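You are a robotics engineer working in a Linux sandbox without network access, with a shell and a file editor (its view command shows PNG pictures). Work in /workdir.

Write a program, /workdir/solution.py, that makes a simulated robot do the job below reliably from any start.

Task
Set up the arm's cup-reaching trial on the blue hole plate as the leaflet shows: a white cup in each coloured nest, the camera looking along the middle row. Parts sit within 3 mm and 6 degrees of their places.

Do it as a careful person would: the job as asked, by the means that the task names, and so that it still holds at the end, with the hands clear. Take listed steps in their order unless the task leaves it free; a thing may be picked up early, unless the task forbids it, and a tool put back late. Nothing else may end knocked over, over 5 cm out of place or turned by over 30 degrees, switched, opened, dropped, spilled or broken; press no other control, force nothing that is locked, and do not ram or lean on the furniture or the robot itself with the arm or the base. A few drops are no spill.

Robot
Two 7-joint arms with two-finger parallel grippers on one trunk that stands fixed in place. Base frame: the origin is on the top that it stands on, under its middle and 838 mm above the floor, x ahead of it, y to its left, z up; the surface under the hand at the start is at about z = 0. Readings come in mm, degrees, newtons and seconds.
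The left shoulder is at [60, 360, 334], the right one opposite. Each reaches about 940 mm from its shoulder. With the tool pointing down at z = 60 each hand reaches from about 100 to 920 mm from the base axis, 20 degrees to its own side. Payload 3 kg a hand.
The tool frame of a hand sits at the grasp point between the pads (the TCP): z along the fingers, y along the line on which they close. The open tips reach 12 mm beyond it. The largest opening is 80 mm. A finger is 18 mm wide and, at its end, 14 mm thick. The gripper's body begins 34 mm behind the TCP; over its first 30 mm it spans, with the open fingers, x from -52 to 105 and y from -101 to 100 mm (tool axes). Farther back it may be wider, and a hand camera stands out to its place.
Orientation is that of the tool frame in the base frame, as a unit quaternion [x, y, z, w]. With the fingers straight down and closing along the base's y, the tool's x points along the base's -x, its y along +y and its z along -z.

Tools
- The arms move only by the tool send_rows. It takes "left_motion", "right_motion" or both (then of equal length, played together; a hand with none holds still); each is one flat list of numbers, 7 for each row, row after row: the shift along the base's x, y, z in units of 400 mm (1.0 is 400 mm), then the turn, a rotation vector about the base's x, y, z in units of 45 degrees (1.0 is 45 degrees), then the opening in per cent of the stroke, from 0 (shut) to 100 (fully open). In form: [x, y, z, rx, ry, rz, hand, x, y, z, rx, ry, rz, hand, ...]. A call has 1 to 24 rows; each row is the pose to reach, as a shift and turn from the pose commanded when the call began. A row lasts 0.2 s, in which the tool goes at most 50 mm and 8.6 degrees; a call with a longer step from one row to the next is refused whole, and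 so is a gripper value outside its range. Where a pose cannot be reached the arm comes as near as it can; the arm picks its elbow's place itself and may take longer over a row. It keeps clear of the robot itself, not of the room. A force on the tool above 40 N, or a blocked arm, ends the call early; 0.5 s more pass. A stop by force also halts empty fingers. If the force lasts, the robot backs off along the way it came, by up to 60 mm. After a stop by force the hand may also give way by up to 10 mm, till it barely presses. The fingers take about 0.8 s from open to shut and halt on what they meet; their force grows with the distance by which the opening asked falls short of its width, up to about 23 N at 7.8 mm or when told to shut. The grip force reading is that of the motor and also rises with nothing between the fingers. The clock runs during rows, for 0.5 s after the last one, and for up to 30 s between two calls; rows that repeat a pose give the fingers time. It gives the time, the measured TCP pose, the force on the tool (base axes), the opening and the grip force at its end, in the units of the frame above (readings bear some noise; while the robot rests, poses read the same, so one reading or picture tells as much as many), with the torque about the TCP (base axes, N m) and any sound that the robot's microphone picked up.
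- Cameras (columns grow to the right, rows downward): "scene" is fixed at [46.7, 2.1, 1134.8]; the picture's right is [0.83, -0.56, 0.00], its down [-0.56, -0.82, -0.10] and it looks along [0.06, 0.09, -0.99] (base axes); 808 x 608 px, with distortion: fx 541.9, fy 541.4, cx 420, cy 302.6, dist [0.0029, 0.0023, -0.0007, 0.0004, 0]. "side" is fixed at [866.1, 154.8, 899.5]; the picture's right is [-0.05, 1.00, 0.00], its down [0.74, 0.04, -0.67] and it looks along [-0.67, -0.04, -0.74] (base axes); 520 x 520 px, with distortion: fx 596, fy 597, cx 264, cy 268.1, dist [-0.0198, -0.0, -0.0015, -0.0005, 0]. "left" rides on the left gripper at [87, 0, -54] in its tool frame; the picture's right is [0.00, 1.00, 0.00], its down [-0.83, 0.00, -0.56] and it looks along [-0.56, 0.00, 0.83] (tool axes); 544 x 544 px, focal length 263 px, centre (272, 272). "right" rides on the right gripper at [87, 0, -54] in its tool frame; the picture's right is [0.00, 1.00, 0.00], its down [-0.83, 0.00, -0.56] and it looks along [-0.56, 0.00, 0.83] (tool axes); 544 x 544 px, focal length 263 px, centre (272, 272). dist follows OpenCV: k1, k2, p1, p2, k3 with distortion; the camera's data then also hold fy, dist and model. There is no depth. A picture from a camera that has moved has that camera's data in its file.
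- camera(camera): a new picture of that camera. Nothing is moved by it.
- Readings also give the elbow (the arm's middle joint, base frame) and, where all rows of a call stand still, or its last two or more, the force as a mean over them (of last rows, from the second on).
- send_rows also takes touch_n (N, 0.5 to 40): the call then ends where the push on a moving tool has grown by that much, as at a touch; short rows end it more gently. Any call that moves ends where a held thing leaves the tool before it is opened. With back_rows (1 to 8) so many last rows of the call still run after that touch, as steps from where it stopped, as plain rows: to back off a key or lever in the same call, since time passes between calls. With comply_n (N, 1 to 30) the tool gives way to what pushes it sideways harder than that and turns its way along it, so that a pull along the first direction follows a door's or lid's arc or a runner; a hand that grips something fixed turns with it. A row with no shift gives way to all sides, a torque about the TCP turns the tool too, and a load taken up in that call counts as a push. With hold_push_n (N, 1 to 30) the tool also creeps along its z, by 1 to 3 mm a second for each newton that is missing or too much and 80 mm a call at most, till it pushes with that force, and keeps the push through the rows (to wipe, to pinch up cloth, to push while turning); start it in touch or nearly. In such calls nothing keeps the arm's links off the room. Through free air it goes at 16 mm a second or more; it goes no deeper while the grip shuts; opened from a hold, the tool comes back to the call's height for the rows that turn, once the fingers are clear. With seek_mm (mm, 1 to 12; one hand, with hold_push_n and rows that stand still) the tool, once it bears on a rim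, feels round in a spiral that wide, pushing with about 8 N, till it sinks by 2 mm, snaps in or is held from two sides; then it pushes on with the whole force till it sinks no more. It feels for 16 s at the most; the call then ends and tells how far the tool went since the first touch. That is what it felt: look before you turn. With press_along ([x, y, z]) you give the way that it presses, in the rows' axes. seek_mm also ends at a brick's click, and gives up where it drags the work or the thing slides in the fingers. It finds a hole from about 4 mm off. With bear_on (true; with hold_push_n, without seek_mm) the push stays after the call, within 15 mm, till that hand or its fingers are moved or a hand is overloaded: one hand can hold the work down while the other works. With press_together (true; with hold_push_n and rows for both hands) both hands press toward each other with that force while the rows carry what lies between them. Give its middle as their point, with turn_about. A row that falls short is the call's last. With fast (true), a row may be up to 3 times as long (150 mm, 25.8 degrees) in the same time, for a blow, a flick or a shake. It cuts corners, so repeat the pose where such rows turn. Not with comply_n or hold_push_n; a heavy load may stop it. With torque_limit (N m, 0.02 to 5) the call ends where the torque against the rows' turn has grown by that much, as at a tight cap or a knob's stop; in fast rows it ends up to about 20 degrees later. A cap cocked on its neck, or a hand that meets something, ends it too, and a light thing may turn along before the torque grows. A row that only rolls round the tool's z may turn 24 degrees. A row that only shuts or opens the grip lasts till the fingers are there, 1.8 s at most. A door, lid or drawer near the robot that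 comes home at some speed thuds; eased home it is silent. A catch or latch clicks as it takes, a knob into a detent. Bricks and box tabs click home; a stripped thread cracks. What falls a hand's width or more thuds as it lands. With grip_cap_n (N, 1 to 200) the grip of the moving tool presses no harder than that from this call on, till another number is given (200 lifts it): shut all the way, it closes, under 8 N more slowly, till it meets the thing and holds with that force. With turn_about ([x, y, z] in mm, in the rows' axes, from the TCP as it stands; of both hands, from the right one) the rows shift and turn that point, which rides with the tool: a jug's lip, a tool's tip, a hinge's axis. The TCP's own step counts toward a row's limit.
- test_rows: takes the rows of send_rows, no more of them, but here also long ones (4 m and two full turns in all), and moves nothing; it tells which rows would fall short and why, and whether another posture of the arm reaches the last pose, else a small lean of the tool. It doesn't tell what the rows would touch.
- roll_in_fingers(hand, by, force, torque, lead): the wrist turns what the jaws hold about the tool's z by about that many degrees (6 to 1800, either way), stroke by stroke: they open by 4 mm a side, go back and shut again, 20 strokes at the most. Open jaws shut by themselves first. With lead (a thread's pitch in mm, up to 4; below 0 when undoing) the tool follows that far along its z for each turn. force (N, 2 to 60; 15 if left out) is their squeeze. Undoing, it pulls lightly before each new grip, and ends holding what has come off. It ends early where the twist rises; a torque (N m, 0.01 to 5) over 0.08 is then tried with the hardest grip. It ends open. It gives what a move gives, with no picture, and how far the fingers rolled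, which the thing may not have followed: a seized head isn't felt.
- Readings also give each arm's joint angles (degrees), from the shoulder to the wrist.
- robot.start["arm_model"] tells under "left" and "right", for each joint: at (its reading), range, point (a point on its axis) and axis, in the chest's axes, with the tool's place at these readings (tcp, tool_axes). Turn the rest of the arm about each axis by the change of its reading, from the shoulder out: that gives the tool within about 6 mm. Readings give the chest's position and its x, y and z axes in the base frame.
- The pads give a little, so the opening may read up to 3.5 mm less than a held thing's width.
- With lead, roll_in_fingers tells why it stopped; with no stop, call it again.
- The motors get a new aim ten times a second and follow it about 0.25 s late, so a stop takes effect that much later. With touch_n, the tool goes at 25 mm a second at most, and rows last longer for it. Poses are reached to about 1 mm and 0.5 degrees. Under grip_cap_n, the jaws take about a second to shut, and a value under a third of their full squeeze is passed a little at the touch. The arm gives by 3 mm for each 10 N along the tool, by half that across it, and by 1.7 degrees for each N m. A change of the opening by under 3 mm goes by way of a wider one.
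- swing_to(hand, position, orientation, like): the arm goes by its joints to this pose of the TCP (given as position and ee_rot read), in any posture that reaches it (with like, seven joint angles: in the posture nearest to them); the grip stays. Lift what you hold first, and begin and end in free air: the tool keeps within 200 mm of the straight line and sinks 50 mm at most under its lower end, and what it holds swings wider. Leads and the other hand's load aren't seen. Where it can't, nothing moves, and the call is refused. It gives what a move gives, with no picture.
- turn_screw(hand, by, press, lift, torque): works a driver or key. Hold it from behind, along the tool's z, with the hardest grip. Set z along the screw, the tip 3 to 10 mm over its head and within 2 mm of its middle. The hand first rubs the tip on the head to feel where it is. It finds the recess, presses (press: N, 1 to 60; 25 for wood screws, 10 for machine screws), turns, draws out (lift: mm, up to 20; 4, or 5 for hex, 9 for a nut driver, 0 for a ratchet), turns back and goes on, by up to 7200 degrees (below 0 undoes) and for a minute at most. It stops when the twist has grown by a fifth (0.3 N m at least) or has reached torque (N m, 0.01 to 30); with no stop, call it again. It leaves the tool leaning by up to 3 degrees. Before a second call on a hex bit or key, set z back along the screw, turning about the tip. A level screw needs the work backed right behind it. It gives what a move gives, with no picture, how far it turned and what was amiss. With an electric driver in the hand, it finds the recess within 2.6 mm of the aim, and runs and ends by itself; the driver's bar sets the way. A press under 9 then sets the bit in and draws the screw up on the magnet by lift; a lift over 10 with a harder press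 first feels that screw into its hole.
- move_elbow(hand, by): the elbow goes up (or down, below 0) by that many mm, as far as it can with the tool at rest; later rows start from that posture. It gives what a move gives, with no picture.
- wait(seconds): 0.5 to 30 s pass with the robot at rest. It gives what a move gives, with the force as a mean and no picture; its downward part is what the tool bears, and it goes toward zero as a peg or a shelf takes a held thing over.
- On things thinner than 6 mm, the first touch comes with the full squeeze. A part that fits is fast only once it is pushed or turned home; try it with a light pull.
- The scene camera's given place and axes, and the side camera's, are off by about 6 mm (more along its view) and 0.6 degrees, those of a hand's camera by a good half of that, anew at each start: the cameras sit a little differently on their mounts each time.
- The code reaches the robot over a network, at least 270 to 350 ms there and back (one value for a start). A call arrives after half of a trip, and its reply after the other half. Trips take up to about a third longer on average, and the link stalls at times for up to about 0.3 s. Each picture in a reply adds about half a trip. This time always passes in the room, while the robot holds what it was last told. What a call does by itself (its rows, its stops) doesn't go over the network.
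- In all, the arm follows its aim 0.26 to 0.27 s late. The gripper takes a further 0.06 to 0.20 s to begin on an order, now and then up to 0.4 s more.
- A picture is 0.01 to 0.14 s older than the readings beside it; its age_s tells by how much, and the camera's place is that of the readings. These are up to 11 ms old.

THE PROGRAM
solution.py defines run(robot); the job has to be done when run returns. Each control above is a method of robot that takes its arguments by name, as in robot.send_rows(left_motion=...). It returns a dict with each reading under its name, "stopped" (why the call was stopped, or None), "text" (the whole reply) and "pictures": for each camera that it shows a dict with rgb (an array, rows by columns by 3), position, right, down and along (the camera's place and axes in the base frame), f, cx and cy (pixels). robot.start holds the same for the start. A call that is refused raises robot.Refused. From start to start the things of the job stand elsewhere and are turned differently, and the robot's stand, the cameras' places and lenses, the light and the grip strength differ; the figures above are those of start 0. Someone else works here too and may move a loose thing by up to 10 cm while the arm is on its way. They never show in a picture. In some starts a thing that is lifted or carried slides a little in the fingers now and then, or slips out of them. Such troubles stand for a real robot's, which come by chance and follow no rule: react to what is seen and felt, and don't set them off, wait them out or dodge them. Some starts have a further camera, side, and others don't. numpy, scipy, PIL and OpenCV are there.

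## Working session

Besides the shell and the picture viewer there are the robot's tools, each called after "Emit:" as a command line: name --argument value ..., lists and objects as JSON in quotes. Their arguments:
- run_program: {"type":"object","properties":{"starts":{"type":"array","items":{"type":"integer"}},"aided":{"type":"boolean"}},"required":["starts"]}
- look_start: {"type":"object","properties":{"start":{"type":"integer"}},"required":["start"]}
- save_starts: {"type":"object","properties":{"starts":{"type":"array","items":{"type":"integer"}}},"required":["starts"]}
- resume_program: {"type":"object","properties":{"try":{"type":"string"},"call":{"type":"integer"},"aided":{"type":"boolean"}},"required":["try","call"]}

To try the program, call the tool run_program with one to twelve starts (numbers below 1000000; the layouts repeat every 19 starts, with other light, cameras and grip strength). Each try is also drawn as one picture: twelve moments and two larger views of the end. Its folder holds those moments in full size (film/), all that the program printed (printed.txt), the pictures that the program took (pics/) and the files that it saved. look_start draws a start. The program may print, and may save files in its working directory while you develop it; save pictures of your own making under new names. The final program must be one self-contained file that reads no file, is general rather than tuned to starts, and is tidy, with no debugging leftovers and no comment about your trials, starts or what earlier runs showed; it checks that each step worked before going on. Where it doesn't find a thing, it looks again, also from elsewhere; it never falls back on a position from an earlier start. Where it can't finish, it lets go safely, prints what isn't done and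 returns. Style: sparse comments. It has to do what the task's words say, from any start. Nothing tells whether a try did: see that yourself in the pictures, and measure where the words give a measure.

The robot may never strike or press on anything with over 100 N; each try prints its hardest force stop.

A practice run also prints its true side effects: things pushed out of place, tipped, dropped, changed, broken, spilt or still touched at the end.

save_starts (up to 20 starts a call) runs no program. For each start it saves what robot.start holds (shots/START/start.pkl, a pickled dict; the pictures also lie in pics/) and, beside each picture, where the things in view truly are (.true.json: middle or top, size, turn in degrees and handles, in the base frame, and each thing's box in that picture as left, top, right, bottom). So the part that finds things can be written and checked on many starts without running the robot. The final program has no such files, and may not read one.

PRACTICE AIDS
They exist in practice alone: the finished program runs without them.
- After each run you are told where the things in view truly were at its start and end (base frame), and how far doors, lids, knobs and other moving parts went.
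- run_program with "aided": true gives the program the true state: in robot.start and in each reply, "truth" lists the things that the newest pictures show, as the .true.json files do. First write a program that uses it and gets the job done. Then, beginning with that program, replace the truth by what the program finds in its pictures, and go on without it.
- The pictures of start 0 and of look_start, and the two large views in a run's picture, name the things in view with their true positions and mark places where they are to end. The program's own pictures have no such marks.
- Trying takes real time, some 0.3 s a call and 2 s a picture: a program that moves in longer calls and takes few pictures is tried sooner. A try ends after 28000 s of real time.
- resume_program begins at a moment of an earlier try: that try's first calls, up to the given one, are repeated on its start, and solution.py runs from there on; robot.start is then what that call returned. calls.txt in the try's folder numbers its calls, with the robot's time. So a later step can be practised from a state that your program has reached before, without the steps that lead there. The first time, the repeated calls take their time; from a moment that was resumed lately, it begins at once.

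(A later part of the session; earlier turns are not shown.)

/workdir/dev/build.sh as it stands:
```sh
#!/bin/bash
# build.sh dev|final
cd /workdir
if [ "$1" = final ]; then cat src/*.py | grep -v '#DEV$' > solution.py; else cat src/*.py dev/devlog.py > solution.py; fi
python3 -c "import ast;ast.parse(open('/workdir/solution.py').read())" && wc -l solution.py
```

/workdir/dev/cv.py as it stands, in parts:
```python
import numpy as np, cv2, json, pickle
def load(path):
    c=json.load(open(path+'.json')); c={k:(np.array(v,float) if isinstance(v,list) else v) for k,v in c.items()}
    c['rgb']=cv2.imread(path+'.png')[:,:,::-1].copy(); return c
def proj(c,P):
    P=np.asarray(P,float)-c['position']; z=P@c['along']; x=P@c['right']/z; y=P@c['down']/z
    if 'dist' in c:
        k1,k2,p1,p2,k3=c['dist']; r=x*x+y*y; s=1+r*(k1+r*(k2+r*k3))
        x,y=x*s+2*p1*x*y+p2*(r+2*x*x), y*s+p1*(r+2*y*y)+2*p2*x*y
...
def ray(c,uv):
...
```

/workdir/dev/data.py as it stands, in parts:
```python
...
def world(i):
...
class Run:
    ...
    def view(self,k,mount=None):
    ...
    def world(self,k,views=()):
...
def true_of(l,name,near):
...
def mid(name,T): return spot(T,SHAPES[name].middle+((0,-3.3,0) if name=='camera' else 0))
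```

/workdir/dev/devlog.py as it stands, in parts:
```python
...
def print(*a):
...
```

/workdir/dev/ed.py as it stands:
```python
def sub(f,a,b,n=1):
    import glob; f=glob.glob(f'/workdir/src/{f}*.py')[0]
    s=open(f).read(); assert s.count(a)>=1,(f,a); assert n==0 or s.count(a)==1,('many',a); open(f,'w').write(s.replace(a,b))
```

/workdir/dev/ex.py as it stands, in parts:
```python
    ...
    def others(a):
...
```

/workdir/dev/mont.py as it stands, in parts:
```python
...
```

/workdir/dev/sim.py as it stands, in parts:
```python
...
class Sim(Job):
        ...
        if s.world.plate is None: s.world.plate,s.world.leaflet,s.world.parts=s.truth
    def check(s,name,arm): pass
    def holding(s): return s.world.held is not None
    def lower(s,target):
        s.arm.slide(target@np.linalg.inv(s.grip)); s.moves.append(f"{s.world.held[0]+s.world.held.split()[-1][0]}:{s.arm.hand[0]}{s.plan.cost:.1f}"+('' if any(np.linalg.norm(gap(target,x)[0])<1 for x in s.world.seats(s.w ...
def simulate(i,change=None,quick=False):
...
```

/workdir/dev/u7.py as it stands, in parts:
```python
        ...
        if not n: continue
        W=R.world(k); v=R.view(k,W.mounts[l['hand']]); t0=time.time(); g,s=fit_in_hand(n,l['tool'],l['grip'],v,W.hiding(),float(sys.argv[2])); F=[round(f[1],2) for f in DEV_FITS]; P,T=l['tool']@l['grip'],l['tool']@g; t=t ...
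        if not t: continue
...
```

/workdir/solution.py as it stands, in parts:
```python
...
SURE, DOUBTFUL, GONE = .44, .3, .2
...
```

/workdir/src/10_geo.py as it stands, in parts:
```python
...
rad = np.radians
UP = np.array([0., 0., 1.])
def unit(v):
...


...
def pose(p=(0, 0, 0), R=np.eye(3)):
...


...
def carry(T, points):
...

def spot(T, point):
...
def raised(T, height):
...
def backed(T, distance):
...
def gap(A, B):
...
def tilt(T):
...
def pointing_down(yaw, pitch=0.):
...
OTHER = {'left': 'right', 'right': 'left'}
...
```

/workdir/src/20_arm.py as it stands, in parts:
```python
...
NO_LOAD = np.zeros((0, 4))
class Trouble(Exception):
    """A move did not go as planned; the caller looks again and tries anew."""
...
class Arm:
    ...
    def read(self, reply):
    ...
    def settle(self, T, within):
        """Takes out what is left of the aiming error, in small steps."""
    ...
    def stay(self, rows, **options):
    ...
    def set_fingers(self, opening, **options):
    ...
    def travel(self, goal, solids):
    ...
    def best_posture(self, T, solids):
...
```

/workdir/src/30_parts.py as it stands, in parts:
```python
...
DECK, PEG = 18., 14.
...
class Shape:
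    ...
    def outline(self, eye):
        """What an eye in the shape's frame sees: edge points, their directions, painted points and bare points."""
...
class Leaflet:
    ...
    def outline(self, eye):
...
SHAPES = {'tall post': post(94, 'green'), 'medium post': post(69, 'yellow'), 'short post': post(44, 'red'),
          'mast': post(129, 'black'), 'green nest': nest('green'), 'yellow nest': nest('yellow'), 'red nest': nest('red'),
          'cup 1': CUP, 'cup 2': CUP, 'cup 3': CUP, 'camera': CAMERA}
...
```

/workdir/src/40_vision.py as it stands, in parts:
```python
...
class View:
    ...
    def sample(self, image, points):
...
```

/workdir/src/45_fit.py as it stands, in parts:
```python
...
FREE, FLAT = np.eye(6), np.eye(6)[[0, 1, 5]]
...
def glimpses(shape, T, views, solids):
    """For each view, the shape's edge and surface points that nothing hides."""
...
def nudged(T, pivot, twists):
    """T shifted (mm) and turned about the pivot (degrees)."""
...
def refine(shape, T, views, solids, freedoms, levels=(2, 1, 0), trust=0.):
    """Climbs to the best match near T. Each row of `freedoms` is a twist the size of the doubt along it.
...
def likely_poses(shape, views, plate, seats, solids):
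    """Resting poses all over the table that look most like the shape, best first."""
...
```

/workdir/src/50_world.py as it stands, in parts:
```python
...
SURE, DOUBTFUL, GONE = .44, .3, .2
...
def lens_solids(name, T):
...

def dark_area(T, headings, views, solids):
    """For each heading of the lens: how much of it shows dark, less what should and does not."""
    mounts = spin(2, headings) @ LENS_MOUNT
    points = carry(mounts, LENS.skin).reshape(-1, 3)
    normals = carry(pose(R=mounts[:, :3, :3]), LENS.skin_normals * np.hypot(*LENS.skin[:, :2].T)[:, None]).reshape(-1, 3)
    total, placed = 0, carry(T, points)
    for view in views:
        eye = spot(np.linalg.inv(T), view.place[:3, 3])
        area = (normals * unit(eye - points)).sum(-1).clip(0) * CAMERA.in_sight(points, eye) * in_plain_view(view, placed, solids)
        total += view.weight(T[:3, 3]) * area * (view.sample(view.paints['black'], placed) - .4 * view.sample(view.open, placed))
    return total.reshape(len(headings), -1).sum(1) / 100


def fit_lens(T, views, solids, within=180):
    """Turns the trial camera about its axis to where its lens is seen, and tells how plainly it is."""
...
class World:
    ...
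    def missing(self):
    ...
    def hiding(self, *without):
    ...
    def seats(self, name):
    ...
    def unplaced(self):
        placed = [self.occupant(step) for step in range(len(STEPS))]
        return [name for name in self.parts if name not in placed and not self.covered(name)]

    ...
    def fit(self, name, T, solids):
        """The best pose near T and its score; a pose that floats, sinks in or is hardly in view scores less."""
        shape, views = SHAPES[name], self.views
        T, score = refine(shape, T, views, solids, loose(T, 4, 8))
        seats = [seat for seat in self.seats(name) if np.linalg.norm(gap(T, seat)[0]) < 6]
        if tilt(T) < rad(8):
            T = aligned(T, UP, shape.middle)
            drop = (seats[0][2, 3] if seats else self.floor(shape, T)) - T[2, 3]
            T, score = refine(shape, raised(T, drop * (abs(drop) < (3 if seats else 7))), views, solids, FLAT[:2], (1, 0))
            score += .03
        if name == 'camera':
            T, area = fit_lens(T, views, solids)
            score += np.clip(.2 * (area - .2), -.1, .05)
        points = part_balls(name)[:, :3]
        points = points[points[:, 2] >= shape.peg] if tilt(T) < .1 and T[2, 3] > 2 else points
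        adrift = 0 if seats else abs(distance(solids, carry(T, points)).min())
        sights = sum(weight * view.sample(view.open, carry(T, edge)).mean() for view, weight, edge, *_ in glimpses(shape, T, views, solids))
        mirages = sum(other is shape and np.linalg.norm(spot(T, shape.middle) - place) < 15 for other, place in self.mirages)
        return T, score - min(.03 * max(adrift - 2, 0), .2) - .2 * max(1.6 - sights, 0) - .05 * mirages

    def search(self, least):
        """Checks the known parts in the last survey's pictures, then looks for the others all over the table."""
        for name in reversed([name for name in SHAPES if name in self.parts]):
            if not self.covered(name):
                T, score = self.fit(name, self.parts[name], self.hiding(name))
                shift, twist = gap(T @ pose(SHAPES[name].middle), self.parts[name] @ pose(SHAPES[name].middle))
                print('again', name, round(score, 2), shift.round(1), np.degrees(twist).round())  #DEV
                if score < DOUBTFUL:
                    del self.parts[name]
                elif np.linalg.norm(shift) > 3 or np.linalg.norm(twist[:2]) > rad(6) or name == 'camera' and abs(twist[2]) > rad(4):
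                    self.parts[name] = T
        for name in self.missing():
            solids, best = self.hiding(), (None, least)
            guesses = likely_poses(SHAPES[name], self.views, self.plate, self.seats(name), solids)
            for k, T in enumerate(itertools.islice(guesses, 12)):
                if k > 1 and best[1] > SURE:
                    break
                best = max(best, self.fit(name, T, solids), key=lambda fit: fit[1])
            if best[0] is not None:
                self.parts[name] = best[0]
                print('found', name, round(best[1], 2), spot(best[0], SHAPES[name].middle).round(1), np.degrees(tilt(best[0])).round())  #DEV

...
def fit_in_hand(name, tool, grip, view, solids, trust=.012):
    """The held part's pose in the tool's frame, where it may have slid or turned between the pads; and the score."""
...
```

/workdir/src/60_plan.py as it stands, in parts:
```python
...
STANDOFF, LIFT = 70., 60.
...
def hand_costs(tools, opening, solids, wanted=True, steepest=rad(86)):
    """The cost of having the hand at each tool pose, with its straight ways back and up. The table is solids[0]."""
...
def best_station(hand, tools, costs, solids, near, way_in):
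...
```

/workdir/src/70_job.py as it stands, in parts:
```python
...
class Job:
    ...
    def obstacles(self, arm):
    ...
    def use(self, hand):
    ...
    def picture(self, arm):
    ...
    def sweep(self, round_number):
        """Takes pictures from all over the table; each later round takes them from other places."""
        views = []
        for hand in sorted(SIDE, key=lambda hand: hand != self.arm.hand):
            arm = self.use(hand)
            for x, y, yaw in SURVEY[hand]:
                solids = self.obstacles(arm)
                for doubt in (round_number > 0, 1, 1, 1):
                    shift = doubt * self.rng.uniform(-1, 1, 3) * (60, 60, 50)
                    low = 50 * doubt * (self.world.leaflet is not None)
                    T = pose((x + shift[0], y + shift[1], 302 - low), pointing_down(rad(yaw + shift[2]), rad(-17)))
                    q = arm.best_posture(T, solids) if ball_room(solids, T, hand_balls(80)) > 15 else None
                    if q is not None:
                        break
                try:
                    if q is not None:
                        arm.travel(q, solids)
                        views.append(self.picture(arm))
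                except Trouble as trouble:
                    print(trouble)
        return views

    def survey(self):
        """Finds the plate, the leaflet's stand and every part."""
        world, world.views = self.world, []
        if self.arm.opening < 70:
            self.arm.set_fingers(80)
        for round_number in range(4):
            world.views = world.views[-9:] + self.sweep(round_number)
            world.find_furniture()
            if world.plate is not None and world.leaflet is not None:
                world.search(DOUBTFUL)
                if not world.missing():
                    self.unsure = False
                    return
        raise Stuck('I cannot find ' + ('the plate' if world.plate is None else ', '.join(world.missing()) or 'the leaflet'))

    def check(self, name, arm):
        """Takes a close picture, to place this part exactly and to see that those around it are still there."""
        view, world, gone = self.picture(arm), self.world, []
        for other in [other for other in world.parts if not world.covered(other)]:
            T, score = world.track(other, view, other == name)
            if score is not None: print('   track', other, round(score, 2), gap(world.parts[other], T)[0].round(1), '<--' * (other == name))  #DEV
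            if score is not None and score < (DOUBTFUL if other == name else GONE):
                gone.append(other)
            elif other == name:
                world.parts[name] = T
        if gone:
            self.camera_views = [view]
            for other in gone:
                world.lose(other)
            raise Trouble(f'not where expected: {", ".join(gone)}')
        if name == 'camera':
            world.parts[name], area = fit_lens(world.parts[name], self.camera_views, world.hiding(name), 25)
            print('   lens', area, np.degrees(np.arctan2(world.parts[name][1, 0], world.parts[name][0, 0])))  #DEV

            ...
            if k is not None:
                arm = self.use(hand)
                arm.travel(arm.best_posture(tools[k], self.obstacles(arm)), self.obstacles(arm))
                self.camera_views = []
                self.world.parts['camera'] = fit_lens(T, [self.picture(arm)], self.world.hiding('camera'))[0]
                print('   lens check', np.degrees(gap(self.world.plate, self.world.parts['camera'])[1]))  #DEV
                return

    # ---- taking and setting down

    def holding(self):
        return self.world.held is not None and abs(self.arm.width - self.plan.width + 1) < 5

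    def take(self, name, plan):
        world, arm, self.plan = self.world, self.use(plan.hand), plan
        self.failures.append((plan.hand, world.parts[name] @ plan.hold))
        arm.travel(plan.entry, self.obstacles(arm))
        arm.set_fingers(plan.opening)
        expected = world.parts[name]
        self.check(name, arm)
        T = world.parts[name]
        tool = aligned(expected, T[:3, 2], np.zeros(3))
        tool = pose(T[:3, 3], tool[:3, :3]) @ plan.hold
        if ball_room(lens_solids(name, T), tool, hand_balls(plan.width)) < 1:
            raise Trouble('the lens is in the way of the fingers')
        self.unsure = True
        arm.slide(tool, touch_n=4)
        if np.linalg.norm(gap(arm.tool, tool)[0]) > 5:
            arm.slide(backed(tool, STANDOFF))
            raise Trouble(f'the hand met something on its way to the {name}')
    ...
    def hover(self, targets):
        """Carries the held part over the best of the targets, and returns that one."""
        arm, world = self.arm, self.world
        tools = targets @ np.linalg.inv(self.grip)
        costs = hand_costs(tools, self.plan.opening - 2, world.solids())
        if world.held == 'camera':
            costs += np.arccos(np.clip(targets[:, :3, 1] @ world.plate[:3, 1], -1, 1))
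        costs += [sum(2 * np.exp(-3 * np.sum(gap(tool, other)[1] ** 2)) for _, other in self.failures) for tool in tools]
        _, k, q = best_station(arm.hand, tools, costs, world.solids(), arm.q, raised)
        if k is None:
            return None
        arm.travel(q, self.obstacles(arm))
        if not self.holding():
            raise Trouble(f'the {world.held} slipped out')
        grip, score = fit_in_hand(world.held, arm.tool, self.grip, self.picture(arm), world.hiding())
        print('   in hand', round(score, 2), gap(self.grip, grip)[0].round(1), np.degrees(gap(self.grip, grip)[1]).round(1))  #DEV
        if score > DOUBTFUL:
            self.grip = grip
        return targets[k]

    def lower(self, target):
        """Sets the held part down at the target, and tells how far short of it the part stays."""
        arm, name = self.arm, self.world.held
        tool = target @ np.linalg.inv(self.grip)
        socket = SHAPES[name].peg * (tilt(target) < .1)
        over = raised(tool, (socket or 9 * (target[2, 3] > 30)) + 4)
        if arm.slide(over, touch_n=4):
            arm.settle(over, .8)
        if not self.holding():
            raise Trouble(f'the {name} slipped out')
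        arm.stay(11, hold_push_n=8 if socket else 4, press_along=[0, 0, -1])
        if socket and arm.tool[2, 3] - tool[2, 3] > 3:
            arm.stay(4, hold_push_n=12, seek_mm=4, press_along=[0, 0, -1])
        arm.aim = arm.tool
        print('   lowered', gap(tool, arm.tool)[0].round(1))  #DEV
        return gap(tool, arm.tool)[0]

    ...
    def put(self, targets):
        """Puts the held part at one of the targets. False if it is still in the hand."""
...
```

```bash
cd /workdir/dev; export OMP_NUM_THREADS=1 OPENBLAS_NUM_THREADS=1
python3 - <<'E'
from ed import sub
sub('30',"(26, PEG), (26, 28.3), (21.6, 28.3), (21.6, 20), (0, 20))","(26, PEG), (26, 29), (23, 29), (22.3, 20), (0, 20))")
sub('50','''def fit_in_hand(name, tool, grip, view, solids, trust=.012):
    """The held part's pose in the tool's frame, where it may have slid or turned between the pads; and the score."""
    shape, T = SHAPES[name], tool @ grip
    x, y, z = tool[:3, :3].T
    swing = np.r_[np.cross(y, spot(T, shape.middle) - tool[:3, 3]) * rad(1), y]
    freedoms = np.array([np.r_[x, 0, 0, 0], np.r_[z, 0, 0, 0], swing])
    near = refine(shape, T, [view], solids + lens_solids(name, T), freedoms * [[1], [.7], [.8]], (1, 0), trust)
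    starts = [nudged(T, spot(T, shape.middle), angle * swing + np.r_[-slide * UP, 0, 0, 0])
              for angle, slide in ((0, 4), (0, 10), (-30, 0), (-15, 0), (15, 0), (30, 0))]
    wide = max((refine(shape, start, [view], solids + lens_solids(name, start), freedoms * [[3], [3], [6]], trust=.01)
                for start in starts), key=lambda fit: fit[1])
    DEV_FITS[:] = near, wide  #DEV
    T, score = wide if wide[1] > max(near[1] + .09, DOUBTFUL) else near
''','''def fit_in_hand(name, tool, grip, view, solids):
    """The held part's pose in the tool's frame, where it may have slid or turned between the pads; and the score."""
    shape, T = SHAPES[name], tool @ grip
    x, y, z = tool[:3, :3].T
    swing = np.r_[np.cross(y, spot(T, shape.middle) - tool[:3, 3]) * rad(1), y]
    freedoms = np.array([np.r_[x, 0, 0, 0], np.r_[z, 0, 0, 0], swing])

    def fit(angle, slide, doubts):
        start = nudged(T, spot(T, shape.middle), angle * swing + np.r_[-slide * UP, 0, 0, 0])
        return refine(shape, start, [view], solids + lens_solids(name, start), freedoms * np.c_[doubts], (2, 1, 0)[doubts[0] < 2:], .012)

    def end_on(T):
        return abs(unit(view.place[:3, 3] - spot(T, shape.middle)) @ T[:3, 2]) > np.cos(rad(18))

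    near = fit(0, 0, [1, .7, .8])
    turned = [fit(angle, 0, [3, 3, 6]) for angle in (-30, -15, 15, 30)]
    wide = max([fit(0, slide, [3, 3, 1]) for slide in (4, 10)] + [fit for fit in turned if not end_on(fit[0])], key=lambda fit: fit[1])
    DEV_FITS[:] = near, wide  #DEV
    T, score = wide if wide[1] > max(near[1] + .09, DOUBTFUL) else near
''')
E
sed -i 's/,W.hiding(),float(sys.argv\[2\]))/,W.hiding())/' u7.py
time python3 u7.py '015*'
```

```text
post 27 prior mean [-0.1  0.   0.2  0.1] sd [0.6 0.4 0.9 0.3] | fit mean [-0.1  0.  -0.2  0.2] sd [0.5 0.4 0.5 0.3] score [0.32 0.46] wide-near [0.03 0.03 0.03 0.06 0.12 0.21] t 0.2
     /015_start0 32 p60 [-0.7  0.3  3.3] 0 | [ 0.9  0.3 -0.9] 0 0.38 [np.float64(0.26), np.float64(0.38)]
     /015_start0 33 p49 [ 6.1  0.  -0.1] -14 | [ 5.3  0.  -0.6] -13 0.46 [np.float64(0.46), np.float64(0.45)]
     /015_start0 34 p50 [10.6 -0.  -3.7] -32 | [  9.6  -0.  -12.2] -32 0.46 [np.float64(0.25), np.float64(0.46)]
     /015_start0 59 p48 [ 7.  -0.3 -2.1] -21 | [ 6.4 -0.3 -2.9] -20 0.46 [np.float64(0.46), np.float64(0.49)]
     /015_start0 60 p49 [ 9.7  0.1 -5.5] -31 | [10.   0.1 -5.5] -31 0.39 [np.float64(0.39), np.float64(0.45)]
mast 5 prior mean [-0.2  0.2 -0.3  0.3] sd [0.5 0.2 0.5 0.1] | fit mean [-0.8  0.2 -0.6  0.2] sd [0.5 0.2 0.4 0.1] score [0.46 0.55] wide-near [0.   0.   0.01 0.01 0.02] t 0.2
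nest 15 prior mean [-0.2 -0.1  0.  -0.6] sd [0.8 0.3 0.4 0.8] | fit mean [-0.5 -0.1 -0.4 -0.1] sd [0.5 0.3 0.5 0.9] score [0.45 0.53] wide-near [0.02 0.02 0.02 0.04 0.04 0.07] t 0.2
cup 13 prior mean [-0.5 -0.  -0.1  0.2] sd [1.  0.5 0.3 0.1] | fit mean [-1.  -0.  -0.1  0.4] sd [0.5 0.5 0.6 0.1] score [0.29 0.45] wide-near [-0.01  0.    0.    0.    0.02  0.02] t 0.2
     /015_start3 38 p30 [-2.3  0.4 -0.2] 0 | [-1.6  0.4  0.8] 0 0.47 [np.float64(0.47), np.float64(0.47)]
camera 7 prior mean [ 0.3 -0.2  0.2 -0.5] sd [0.5 0.6 0.4 0.7] | fit mean [ 0.1 -0.2  0.5 -0.4] sd [0.4 0.7 0.7 0.8] score [0.18 0.32] wide-near [-0.03 -0.02 -0.01  0.    0.01  0.02] t 0.2
real	0m24.158s
user	0m22.666s
sys	0m0.759s
```

```bash
cd /workdir/dev; export OMP_NUM_THREADS=1 OPENBLAS_NUM_THREADS=1
python3 - <<'E'
from ed import sub
sub('50','''        mirages = sum(other is shape and np.linalg.norm(spot(T, shape.middle) - place) < 15 for other, place in self.mirages)
''','''        mirages = sum(other is shape and alike(shape, T, mirage, 15, rad(30)) for other, mirage in self.mirages)
''')
sub('50','''def dark_area(''','''def alike(shape, A, B, shift, lean):
    return np.linalg.norm(spot(A - B, shape.middle)) < shift and A[:3, 2] @ B[:3, 2] > np.cos(lean)


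def dark_area(''')
s=open('/workdir/src/50_world.py').read()
a=s.index('    def search(self, least):'); b=s.index('def fit_in_hand(')
s=s[:a]+'''    def find(self, name, hints):
        solids, best = self.hiding(), (None, DOUBTFUL)
        guesses = likely_poses(SHAPES[name], self.views, self.plate, self.seats(name), solids)
        for k, T in enumerate(itertools.chain(hints, itertools.islice(guesses, 12))):
            if k > 1 and best[1] > SURE:
                break
            best = max(best, self.fit(name, T, solids), key=lambda fit: fit[1])
        if best[0] is not None:
            self.parts[name] = best[0]
            print('found', name, round(best[1], 2), spot(best[0], SHAPES[name].middle).round(1), np.degrees(tilt(best[0])).round())  #DEV

    def search(self):
        """Checks the known parts in the last survey's pictures, top ones first, then looks for the others."""
        wanted, doubted = self.missing(), {}
        for name in reversed([name for name in SHAPES if name in self.parts]):
            known = self.parts[name]
            if not self.covered(known):
                T, score = self.fit(name, known, self.hiding(name))
                print('again', name, round(score, 2), spot(T - known, SHAPES[name].middle).round(1), np.degrees(gap(known, T)[1]).round())  #DEV
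                if score < DOUBTFUL:
                    doubted[name] = self.parts.pop(name)
                elif not alike(SHAPES[name], known, T, 3, rad(6)) or name == 'camera' and T[:3, 1] @ known[:3, 1] < np.cos(rad(4)):
                    self.parts[name] = T
        for name in wanted:
            self.find(name, [])
        for name, known in doubted.items():
            if self.covered(known):
                self.parts[name] = known
            else:
                self.find(name, [known])

    def covered(self, T):
        """Whether another part rests on top of the one at T."""
        return any(np.hypot(*gap(T, other)[0][:2]) < 5 and other[2, 3] > T[2, 3] + 10 for other in self.parts.values())

    def track(self, name, view, must_see):
        """Where a close picture shows a known part, with the score, which is None if it is hardly in view."""
        shape, T = SHAPES[name], self.parts[name]
        solids = self.hiding(name) + lens_solids(name, T)
        seen = glimpses(shape, T, [view], solids)
        whole = len(shape.outline(spot(np.linalg.inv(T), view.place[:3, 3]))[0])
        share = sum(weight * view.sample(view.open, carry(T, edge)).sum() for _, weight, edge, *_ in seen) / whole
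        if share < (.25 if must_see else .7):
            return T, None
        return refine(shape, T, [view], solids, FLAT[:2 if tilt(T) < rad(3) else 3] * 1.5, (1, 0), .004)

    def lose(self, name):
        self.mirages.append((SHAPES[name], self.parts.pop(name)))


'''+s[b:]
s=s.replace("not self.covered(name)]","not self.covered(self.parts[name])]")
open('/workdir/src/50_world.py','w').write(s)
sub('70','world.search(DOUBTFUL)','world.search()')
E
grep -n "covered\|search(" /workdir/src/*.py /workdir/dev/t7.py; cat u10.py; cat t7.py
```

```text
/workdir/src/50_world.py:111:        return [name for name in self.parts if name not in placed and not self.covered(self.parts[name])]
/workdir/src/50_world.py:171:    def search(self):
/workdir/src/50_world.py:176:            if not self.covered(known):
/workdir/src/50_world.py:186:            if self.covered(known):
/workdir/src/50_world.py:191:    def covered(self, T):
/workdir/src/70_job.py:90:                world.search()
/workdir/src/70_job.py:99:        for other in [other for other in world.parts if not world.covered(other)]:
/workdir/dev/t7.py:5:    with contextlib.redirect_stdout(o): W.search(DOUBTFUL)
from data import *
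out=[]
for d in sorted(glob.glob('/workdir/runs/'+sys.argv[1])):
    R=Run(os.path.basename(d)); M=R.world(len(R.L)-1).mounts
    for k,l in enumerate(R.L):
        n='camera'
        if n not in l['parts'] and l['held']!=n: continue
        P=l['tool']@l['grip'] if l['held']==n else l['parts'][n]
        dist=np.linalg.norm(spot(l['tool'],(87,0,-54))-spot(P,(0,0,55))); t=true_of(l,n,mid(n,P))
        if dist>220 or not t or t['tilt']>1.5: continue
        v=R.view(k,M[l['hand']]); s=R.world(k).hiding(n)
        if v.sample(v.open,carry(P,CAMERA.balls[:,:3])).mean()<.8: continue
        P=aligned(P,UP,CAMERA.middle); err=lambda F:(np.degrees(np.arctan2(F[1,0],F[0,0]))-t['yaw']+180)%360-180
        T=pose(P[:3,3],turn(2,rad(t['yaw']))); eye=spot(np.linalg.inv(T@pose((0,0,55))),v.place[:3,3]); az=np.degrees(np.arctan2(eye[0],-eye[1])); el=np.degrees(np.arcsin(eye[2]/dist))
        F,a=fit_lens(P,[v],s,25); Q,sc=refine(CAMERA,F,[v],s+LENS.solids(F@LENS_MOUNT),FLAT[:2],(1,0)); G,_=fit_lens(Q,[v],s,25)
        h=rad(np.arange(-10,10.1,.5)); H=Q@spin(2,h[dark_area(Q,h,[v],s).argmax()])
        print(d[-11:],k,'held' if l['held'] else '    ',f'd{dist:.0f} az{az:4.0f} el{el:3.0f} prior {err(P):5.1f} fit {err(F):5.1f} retrack {err(G):5.1f} dark {err(H):5.1f} area {a:.2f} body {sc:.2f}',gap(P,Q)[0].round(1))
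from t4 import *
import io,contextlib
for i in map(int,sys.argv[1:]):
    t0=time.time(); W=world(i); o=io.StringIO()
    with contextlib.redirect_stdout(o): W.search(DOUBTFUL)
    sc={l[6:].split(' [')[0].rsplit(' ',1)[0]:float(l.split(' [')[0].split()[-1]) for l in o.getvalue().splitlines()}
    out=f'{i:2d} {time.time()-t0:3.0f}s'
    for n,sh in SHAPES.items():
        if n not in W.parts: out+=f' | {n} MISSING'; continue
        T=W.parts[n]; c=spot(T,sh.middle+((0,-3.3,0) if n=='camera' else 0)); t=min((t for t in truth(i) if SHAPES.get(NAMES.get(t['name'])) is sh),key=lambda t:np.linalg.norm(c-t['centre']))
        e=np.linalg.norm(c-t['centre']); dt=np.degrees(tilt(T))-t['tilt']
        out+=f' |{n[0]+n[-1]} {sc[n]:.2f} {e:.1f}'+(f'/{dt:.0f}d' if abs(dt)>1.5 else '')
        if n=='camera': out+=f" t{t['tilt']} y{(np.degrees(np.arctan2(T[1,0],T[0,0]))-t['yaw']+180)%360-180:.1f}"
    print(out,flush=True)
    pickle.dump((W.plate,W.leaflet,W.parts),open(f'/workdir/dev/w{i}.pkl','wb'))
```

```bash
cd /workdir/dev; export OMP_NUM_THREADS=1 OPENBLAS_NUM_THREADS=1
sed -i 's/W.search(DOUBTFUL)/W.search()/' t7.py
cat > v1.py <<'E'
"""track scores: true vs shifted"""
from data import *
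rows=[]; rng=np.random.default_rng(0)
for d in sorted(glob.glob('/workdir/runs/'+sys.argv[1])):
    R=Run(os.path.basename(d))
    for k,l in enumerate(R.L):
        if l['held'] or not l['parts'] or l['width']>79: continue
        W=R.world(k); v=R.view(k,W.mounts[l['hand']])
        main=min([n for n in W.parts if not W.covered(W.parts[n])],key=lambda n:np.linalg.norm(spot(W.parts[n],SHAPES[n].middle)-spot(l['tool'],(0,0,70))))
        for n in list(W.parts):
            P=W.parts[n]
            if W.covered(P): continue
            t=true_of(l,n,mid(n,P))
            if not t or np.linalg.norm(mid(n,P)-t['centre'])>5: continue
            T,s=W.track(n,v,n==main)
            if s is None:
                if n==main: print('unseen',d[-11:],k,n)
                continue
            sh=[]
            for dd in (8,15,40):
                a=rng.uniform(0,7); W.parts[n]=pose((dd*np.cos(a),dd*np.sin(a),0))@P; T2,s2=W.track(n,v,n==main); sh.append(np.nan if s2 is None else s2); W.parts[n]=P
            rows.append((n.split()[-1] if 'cup' not in n else 'cup',n==main,d[-11:],k,s,np.linalg.norm((mid(n,P)-t['centre'])[:2]),np.linalg.norm((mid(n,T)-t['centre'])[:2]),*sh))
for main in (True,False):
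  for kind in ('post','mast','nest','cup','camera'):
    r=[x for x in rows if x[0]==kind and x[1]==main]
    if not r: continue
    a=np.array([x[4:] for x in r])
    print(main,kind,len(r),'score',np.percentile(a[:,0],[0,3,10,50]).round(2),'err before',np.percentile(a[:,1],[50,90,100]).round(1),'after',np.percentile(a[:,2],[50,90,100]).round(1),'shifted 8/15/40 p50,p95',np.nanpercentile(a[:,3:],[50,95],axis=0).T.round(2).tolist(),[x[2:4] for x in r if x[4]<(.3 if main else .22)])
E
time python3 v1.py '01[35]*'
```

```text
Traceback (most recent call last):
  File "/workdir/dev/v1.py", line 13, in <module>
    t=true_of(l,n,mid(n,P))
  File "/workdir/dev/data.py", line 44, in true_of
    c=[t for t in (l['truth'] or []) if SHAPES.get(NAMES.get(t['name'])) is SHAPES[name]]
                   ~^^^^^^^^^
KeyError: 'truth'

real	0m1.155s
user	0m0.817s
sys	0m0.143s
```

```bash
cd /workdir/dev; export OMP_NUM_THREADS=1 OPENBLAS_NUM_THREADS=1
time python3 v1.py '015*'
```

```text
unseen /015_start3 50 camera
unseen /015_start3 62 camera
unseen /015_start4 49 camera
unseen /015_start7 53 camera
unseen /015_start9 50 camera
True post 43 score [0.35 0.38 0.42 0.54] err before [0.5 1.  2.2] after [0.5 1.1 2.3] shifted 8/15/40 p50,p95 [[0.34, 0.52], [0.02, 0.07], [0.0, 0.06]] []
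True mast 12 score [0.11 0.16 0.28 0.62] err before [0.4 0.5 0.9] after [0.3 0.7 0.9] shifted 8/15/40 p50,p95 [[0.44, 0.61], [0.03, 0.22], [0.03, 0.11]] [('015_start16', 46), ('015_start16', 47)]
True nest 32 score [0.52 0.53 0.54 0.58] err before [0.4 0.9 1.3] after [0.6 1.  1.3] shifted 8/15/40 p50,p95 [[0.46, 0.54], [0.18, 0.25], [-0.0, 0.01]] []
True cup 32 score [0.43 0.43 0.5  0.62] err before [1.  1.3 2.3] after [0.8 1.3 2.6] shifted 8/15/40 p50,p95 [[0.49, 0.58], [0.15, 0.3], [-0.0, 0.06]] []
True camera 47 score [0.3  0.4  0.42 0.56] err before [0.3 0.8 1.9] after [0.5 1.1 2.2] shifted 8/15/40 p50,p95 [[0.38, 0.54], [0.08, 0.21], [0.02, 0.12]] [('015_start16', 51)]
False post 49 score [0.31 0.38 0.43 0.52] err before [0.4 1.  1.8] after [0.5 0.9 1.5] shifted 8/15/40 p50,p95 [[0.38, 0.5], [0.0, 0.09], [0.0, 0.03]] []
False mast 9 score [0.15 0.23 0.41 0.68] err before [0.4 0.7 0.9] after [0.6 1.5 1.8] shifted 8/15/40 p50,p95 [[0.55, 0.61], [0.03, 0.43], [0.05, 0.19]] [('015_start16', 43)]
False nest 89 score [0.43 0.49 0.51 0.58] err before [0.5 1.2 1.3] after [0.6 1.3 2.3] shifted 8/15/40 p50,p95 [[0.47, 0.55], [0.18, 0.27], [-0.0, 0.05]] []
False cup 64 score [0.25 0.33 0.39 0.53] err before [1.  1.1 1.6] after [0.8 1.5 2.5] shifted 8/15/40 p50,p95 [[0.41, 0.57], [0.12, 0.23], [0.01, 0.11]] []
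False camera 18 score [0.35 0.38 0.42 0.48] err before [0.8 0.8 0.8] after [0.7 1.3 1.7] shifted 8/15/40 p50,p95 [[0.28, 0.4], [0.1, 0.21], [0.03, 0.09]] []
real	1m10.097s
user	1m6.893s
sys	0m1.827s
```

```bash
cd /workdir/dev; export OMP_NUM_THREADS=1 OPENBLAS_NUM_THREADS=1
grep -n -B6 -A6 "picture 49 " ../runs/015_start4/log.txt | cut -c1-170
python3 - <<'E'
from data import *
ims=[]
for r,k in (('015_start4',48),('015_start4',49),('015_start4',50),('015_start7',53)):
    R=Run(r); v=R.view(k); ims.append(cv2.resize(v.rgb[:,:,::-1],(400,400)))
cv2.imwrite('m1.png',np.hstack(ims))
E
```

```text
307-  507s right swing  at [ 393.4 -495.5  552.8] off [-0.8 -0.5  0.2] 0.2 w 80.0 F [-0.3, 0.2, 0.2] 
308-  510s left swing  at [355.2  89.6 301.7] off [ 0.2 -0.4 -0.3] 0.2 w 65.9 F [0.2, 0.7, 0.2] 
309-   picture 47 [309.83  10.29   0.  ] [ 1.9 -0.2  8.5]
310-  513s left swing  at [399.7 270.2 302.3] off [-0.3  0.2  0.3] 0.3 w 65.9 F [-0.5, 0.0, 0.3] 
311-   picture 48 [309.83  10.29   0.  ] [ 1.9 -0.2  8.5]
312-  516s left swing  at [355.  439.9 301.7] off [ 0.  -0.1 -0.3] 0.1 w 65.9 F [-0.4, -0.4, -0.5] 
313:   picture 49 [309.83  10.29   0.  ] [ 1.9 -0.2  8.5]
314-  519s left swing  at [265.2 270.1 301.8] off [ 0.2  0.1 -0.2] 0.3 w 65.9 F [0.1, -0.6, 0.0] 
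315-   picture 50 [309.83  10.29   0.  ] [ 1.9 -0.2  8.5]
316-  523s left swing  at [260.2 150.1 302.3] off [0.2 0.1 0.3] 0.1 w 65.9 F [0.6, -0.6, 0.1] 
317-   picture 51 [309.83  10.29   0.  ] [ 1.9 -0.2  8.5]
318-again camera 0.6 [0. 0. 0.] [ 0. -0.  1.]
319-again cup 3 0.64 [-0.6 -0.4  0. ] [ 0. -0. -0.]
```

View /workdir/dev/m1.png

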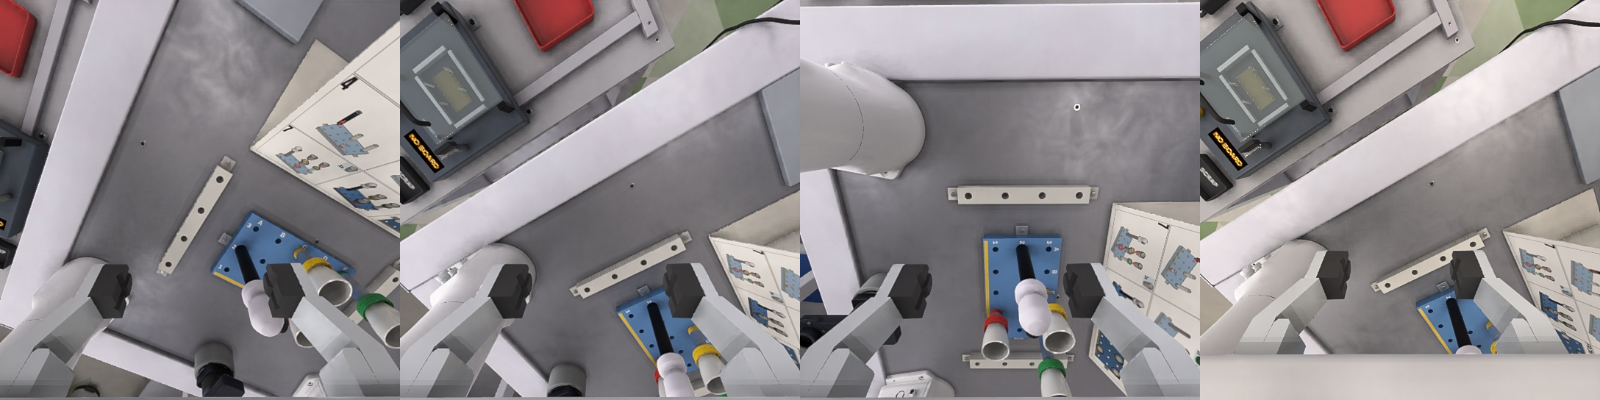

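```bash
cd /workdir/dev; export OMP_NUM_THREADS=1 OPENBLAS_NUM_THREADS=1
python3 - <<'E'
from ed import sub
sub('50','''        return refine(shape, T, [view], solids, FLAT[:2 if tilt(T) < rad(3) else 3] * 1.5, (1, 0), .004)
''','''        freedoms = FLAT[:2 if tilt(T) < rad(3) else 3] * 1.5
        found, score = refine(shape, T, [view], solids, freedoms, (1, 0), .004)
        return (found, score) if alike(shape, T, found, 3, rad(5)) else refine(shape, found, [view], solids, freedoms, trust=.002)
''')
sub('70','''                        arm.travel(q, solids)
                        views.append''','''                        arm.travel(q, solids)
                        if arm.opening < 70:
                            arm.set_fingers(80)
                        views.append''')
sub('70','''        if self.arm.opening < 70:
            self.arm.set_fingers(80)
        for round_number''','''        for round_number''')
s=open('/workdir/src/70_job.py').read()
a=s.index('    def check(self'); b=s.index('    # ---- taking and')
s=s[:a]+'''    def check(self, name, least):
        """Takes a close picture, to see that the parts in it are still there, and tells exactly where this one is."""
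        view, world = self.picture(self.arm), self.world
        tracks = {other: world.track(other, view, other == name) for other, T in world.parts.items()
                  if other == name or not world.covered(T)}
        for other, (T, score) in tracks.items():  #DEV
            if score is not None: print('   track', other, round(score, 2), gap(world.parts[other], T)[0].round(1), '<--' * (other == name))  #DEV
        gone = [other for other, (_, score) in tracks.items() if score is not None and score < (least if other == name else GONE)]
        if gone:
            self.camera_views = [view]
            for other in gone:
                world.lose(other)
            raise Trouble(f'not where expected: {", ".join(gone)}')
        T = tracks[name][0]
        return fit_lens(T, self.camera_views, world.hiding(name), 25)[0] if name == 'camera' else T

    def check_lens(self):
        """Looks at the trial camera from in front of its lens, and notes where it points."""
        world, T = self.world, self.world.parts['camera']
        front = np.arctan2(T[1, 1], T[0, 1])
        yaws, pitches, backs = np.array(list(itertools.product(rad(np.arange(-60, 61, 15)), rad([0, 15, 30]), (60, 90)))).T
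        tools = pose(spot(T, (0, 0, 55)), pointing_down(front + yaws, pitches)) @ pose(np.outer(-backs, UP))
        for hand in (self.arm.hand, OTHER[self.arm.hand]):
            costs = hand_costs(tools, self.arms[hand].opening, world.solids()) + yaws ** 2 - 2 * pitches
            _, k, _ = best_station(hand, tools, costs, world.solids(), self.arms[hand].q, backed)
            if k is not None:
                arm = self.use(hand)
                arm.travel(arm.best_posture(tools[k], self.obstacles(arm)), self.obstacles(arm))
                self.camera_views = []
                world.parts['camera'] = pose(T[:3, 3], self.check('camera', GONE)[:3, :3])
                print('   lens check', np.degrees(gap(self.world.plate, self.world.parts['camera'])[1]))  #DEV
                return

'''+s[b:]
open('/workdir/src/70_job.py','w').write(s)
sub('70','''        self.check(name, arm)
        T = world.parts[name]
''','''        T = world.parts[name] = self.check(name, DOUBTFUL)
''')
sub('70','''        print('   in hand', round(score, 2), gap(self.grip, grip)[0].round(1), np.degrees(gap(self.grip, grip)[1]).round(1))  #DEV
        if score > DOUBTFUL:
            self.grip = grip
''','''        print('   in hand', round(score, 2), gap(self.grip, grip)[0].round(1), np.degrees(gap(self.grip, grip)[1]).round(1))  #DEV
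        self.grip = grip
''')
E
grep -n "def put(" -A22 /workdir/src/70_job.py; grep -n "lowered" ../runs/015*/log.txt | awk '{print $(NF-2),$(NF-1),$NF}' | tr -d '[]' | awk '{print $NF}' | sort -n | tr '\n' ' '
```

```text
210:    def put(self, targets):
211-        """Puts the held part at one of the targets. False if it is still in the hand."""
212-        for _ in range(3):
213-            target = self.hover(targets)
214-            if target is None:
215-                return False
216-            miss = self.lower(target)
217-            if not self.holding():
218-                raise Trouble(f'the {self.world.held} slipped out')
219-            if miss[2] < 3.5:
220-                name = self.release()
221-                self.world.parts[name] = target
222-                self.check(name, self.arm)
223-                self.unsure = False
224-                return True
225-            self.failures.append((self.arm.hand, self.arm.tool))
226-            self.arm.slide(raised(self.arm.tool, 40), 10)
227-        return False
228-
229-    def put_anywhere(self):
230-        world, name = self.world, self.world.held
231-        for targets in [standing_places(name, world), self.source[None]] + lying_places(name, world, self.source, True):
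232-            if len(targets) and self.put(targets):
-1.9 -1.7 -1.7 -1.5 -1.5 -1.4 -1.4 -1.3 -1.3 -1.1 -0.9 -0.9 -0.9 -0.8 -0.7 -0.7 -0.7 -0.7 -0.6 -0.6 -0.6 -0.5 -0.4 -0.4 -0.4 -0.3 -0.3 -0.3 -0.3 -0.3 -0.3 -0.3 -0.2 -0.2 -0.2 -0.2 -0.1 -0. -0. 0.1 0.1 0.1 0.1 0.1 0.2 0.3 0.3 0.3 0.3 0.4 0.4 0.4 0.7 0.7 0.8 1. 1. 1.1 1.1 1.2 1.5 1.7 2.4 7.1 9. 11.5 14.4 
```

```bash
cd /workdir/dev; export OMP_NUM_THREADS=1 OPENBLAS_NUM_THREADS=1
python3 - <<'E'
from ed import sub
sub('70','''        T = tracks[name][0]
        return fit_lens(T, self.camera_views, world.hiding(name), 25)[0] if name == 'camera' else T
''','''        return tracks[name][0]
''')
sub('70','''                self.camera_views = []
                world.parts['camera'] = pose(T[:3, 3], self.check('camera', GONE)[:3, :3])
''','''                seen = fit_lens(self.check('camera', GONE), self.camera_views[-1:], world.hiding('camera'))[0]
                world.parts['camera'] = pose(T[:3, 3], seen[:3, :3])
''')
sub('70','''        T = world.parts[name] = self.check(name, DOUBTFUL)
''','''        T = self.check(name, DOUBTFUL)
        T = world.parts[name] = fit_lens(T, self.camera_views, world.hiding(name), 25)[0] if name == 'camera' else T
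''')
sub('70','''        for _ in range(3):
            target = self.hover(targets)
            if target is None:
                return False
            miss = self.lower(target)
            if not self.holding():
                raise Trouble(f'the {self.world.held} slipped out')
            if miss[2] < 3.5:
                name = self.release()
                self.world.parts[name] = target
                self.check(name, self.arm)
                self.unsure = False
                return True
''','''        world, name = self.world, self.world.held
        for _ in range(3):
            target = self.hover(targets)
            if target is None:
                return False
            socket = SHAPES[name].peg * (tilt(target) < .1)
            miss = self.lower(target, socket)
            if miss < (9.5 if socket else 6):
                self.release()
                world.parts[name] = target
                found = self.check(name, GONE)
                world.parts[name] = target if socket and alike(SHAPES[name], target, found, 3.5, rad(5)) else found
                self.unsure = abs(miss) > 3.5
                return True
''')
s=open('/workdir/src/70_job.py').read()
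a=s.index('    def lower(self'); b=s.index('    def put(self')
s=s[:a]+'''    def lower(self, target, socket):
        """Sets the held part down at the target, and tells how far short of it the part stays."""
        arm = self.arm
        tool = target @ np.linalg.inv(self.grip)
        over = raised(tool, (socket or 9 * (target[2, 3] > 30)) + 4)
        if arm.slide(over, touch_n=4):
            arm.settle(over, .8)
        self.keep_hold()
        arm.stay(11, hold_push_n=8 if socket else 4, press_along=[0, 0, -1])
        if socket and arm.tool[2, 3] - tool[2, 3] > 3:
            arm.stay(4, hold_push_n=12, seek_mm=4, press_along=[0, 0, -1])
        arm.aim = arm.tool
        self.keep_hold()
        print('   lowered', gap(tool, arm.tool)[0].round(1))  #DEV
        return arm.tool[2, 3] - tool[2, 3]

    def release(self):
        arm, world = self.arm, self.world
        name, T = world.held, arm.tool @ self.grip
        arm.set_fingers(self.plan.opening, grip_cap_n=200)
        world.held, arm.load, world.parts[name] = None, NO_LOAD, T
        self.camera_views = [] if name == 'camera' else self.camera_views
        if not arm.slide(backed(arm.tool, STANDOFF), 14):
            raise Trouble(f'the hand met something as it left the {name}')

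'''+s[b:]
open('/workdir/src/70_job.py','w').write(s)
sub('70','''    def take(self''','''    def keep_hold(self):
        if not self.holding():
            raise Trouble(f'the {self.world.held} slipped out')

    def take(self''')
sub('70','''        if not self.holding():
            raise Trouble(f'the {world.held} slipped out')
        grip, score''','''        self.keep_hold()
        grip, score''')
s=open('sim.py').read()
s=s.replace("def check(s,name,arm): pass","def check(s,name,least): return s.world.parts[name]").replace("def lower(s,target):","def lower(s,target,socket):").replace("return np.zeros(3)","return 0.")
open('sim.py','w').write(s)
E
./build.sh dev; (python3 sim.py 5 > /tmp/a.txt 2>&1 &  python3 t7.py 0 5 12 ; wait; cat /tmp/a.txt)
```

```text
1657 solution.py
 0  32s |tt 0.60 1.3 |mt 0.40 0.5 |st 0.61 0.3 |mt 0.80 0.6 |gt 0.65 1.1 |yt 0.63 0.9/3d |rt 0.70 1.2 |c1 0.56 0.2 |c2 0.56 0.5 |c3 0.56 0.7 |ca 0.60 0.7 t0 y1.0
 5  37s |tt 0.42 0.7 |mt 0.43 1.1 |st 0.40 0.6 |mt 0.69 1.0 |gt 0.65 1.3 |yt 0.66 0.8 |rt 0.68 0.9 |c1 0.69 1.4 |c2 0.66 1.2 |c3 0.60 0.7 |ca 0.63 0.8 t0 y-0.0
12  33s |tt 0.57 1.1 |mt 0.41 1.2 |st 0.41 0.9 |mt 0.76 0.9 |gt 0.63 0.4/3d |yt 0.68 1.0 |rt 0.72 1.0 |c1 0.60 1.8 |c2 0.51 1.1 |c3 0.50 0.8 |ca 0.64 1.0 t0 y0.5
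5 ok 323s cpu 60 tp:l1.9 mp:l0.5 sp:l1.3 rn:l2.9*0 mm:l1.3 rn:r2.6 yn:r1.5 cc:r1.3*0 gn:r2.4 cc:r1.3 c2:r1.2 c3:r1.9 c1:r1.7 []
```

```bash
cd /workdir/dev; export OMP_NUM_THREADS=1 OPENBLAS_NUM_THREADS=1
cat > drops.sh <<'E'
#!/bin/bash
cd /workdir/dev; export OMP_NUM_THREADS=1 OPENBLAS_NUM_THREADS=1
a=$1; b=$2
for c in "green nest:180" "red nest:90" "yellow nest:34" "cup 2:81" "cup 3:180" "tall post:90" "short post:90" "mast:90" "camera:59" "camera:78" "camera:93" "medium post:180"; do python3 sim.py drop "${c%:*}" ${c#*:} $a $b; done
E
chmod +x drops.sh; nohup nice ./drops.sh 0 6 > /tmp/drops.txt 2>&1 &
```

```text
(no output)
```

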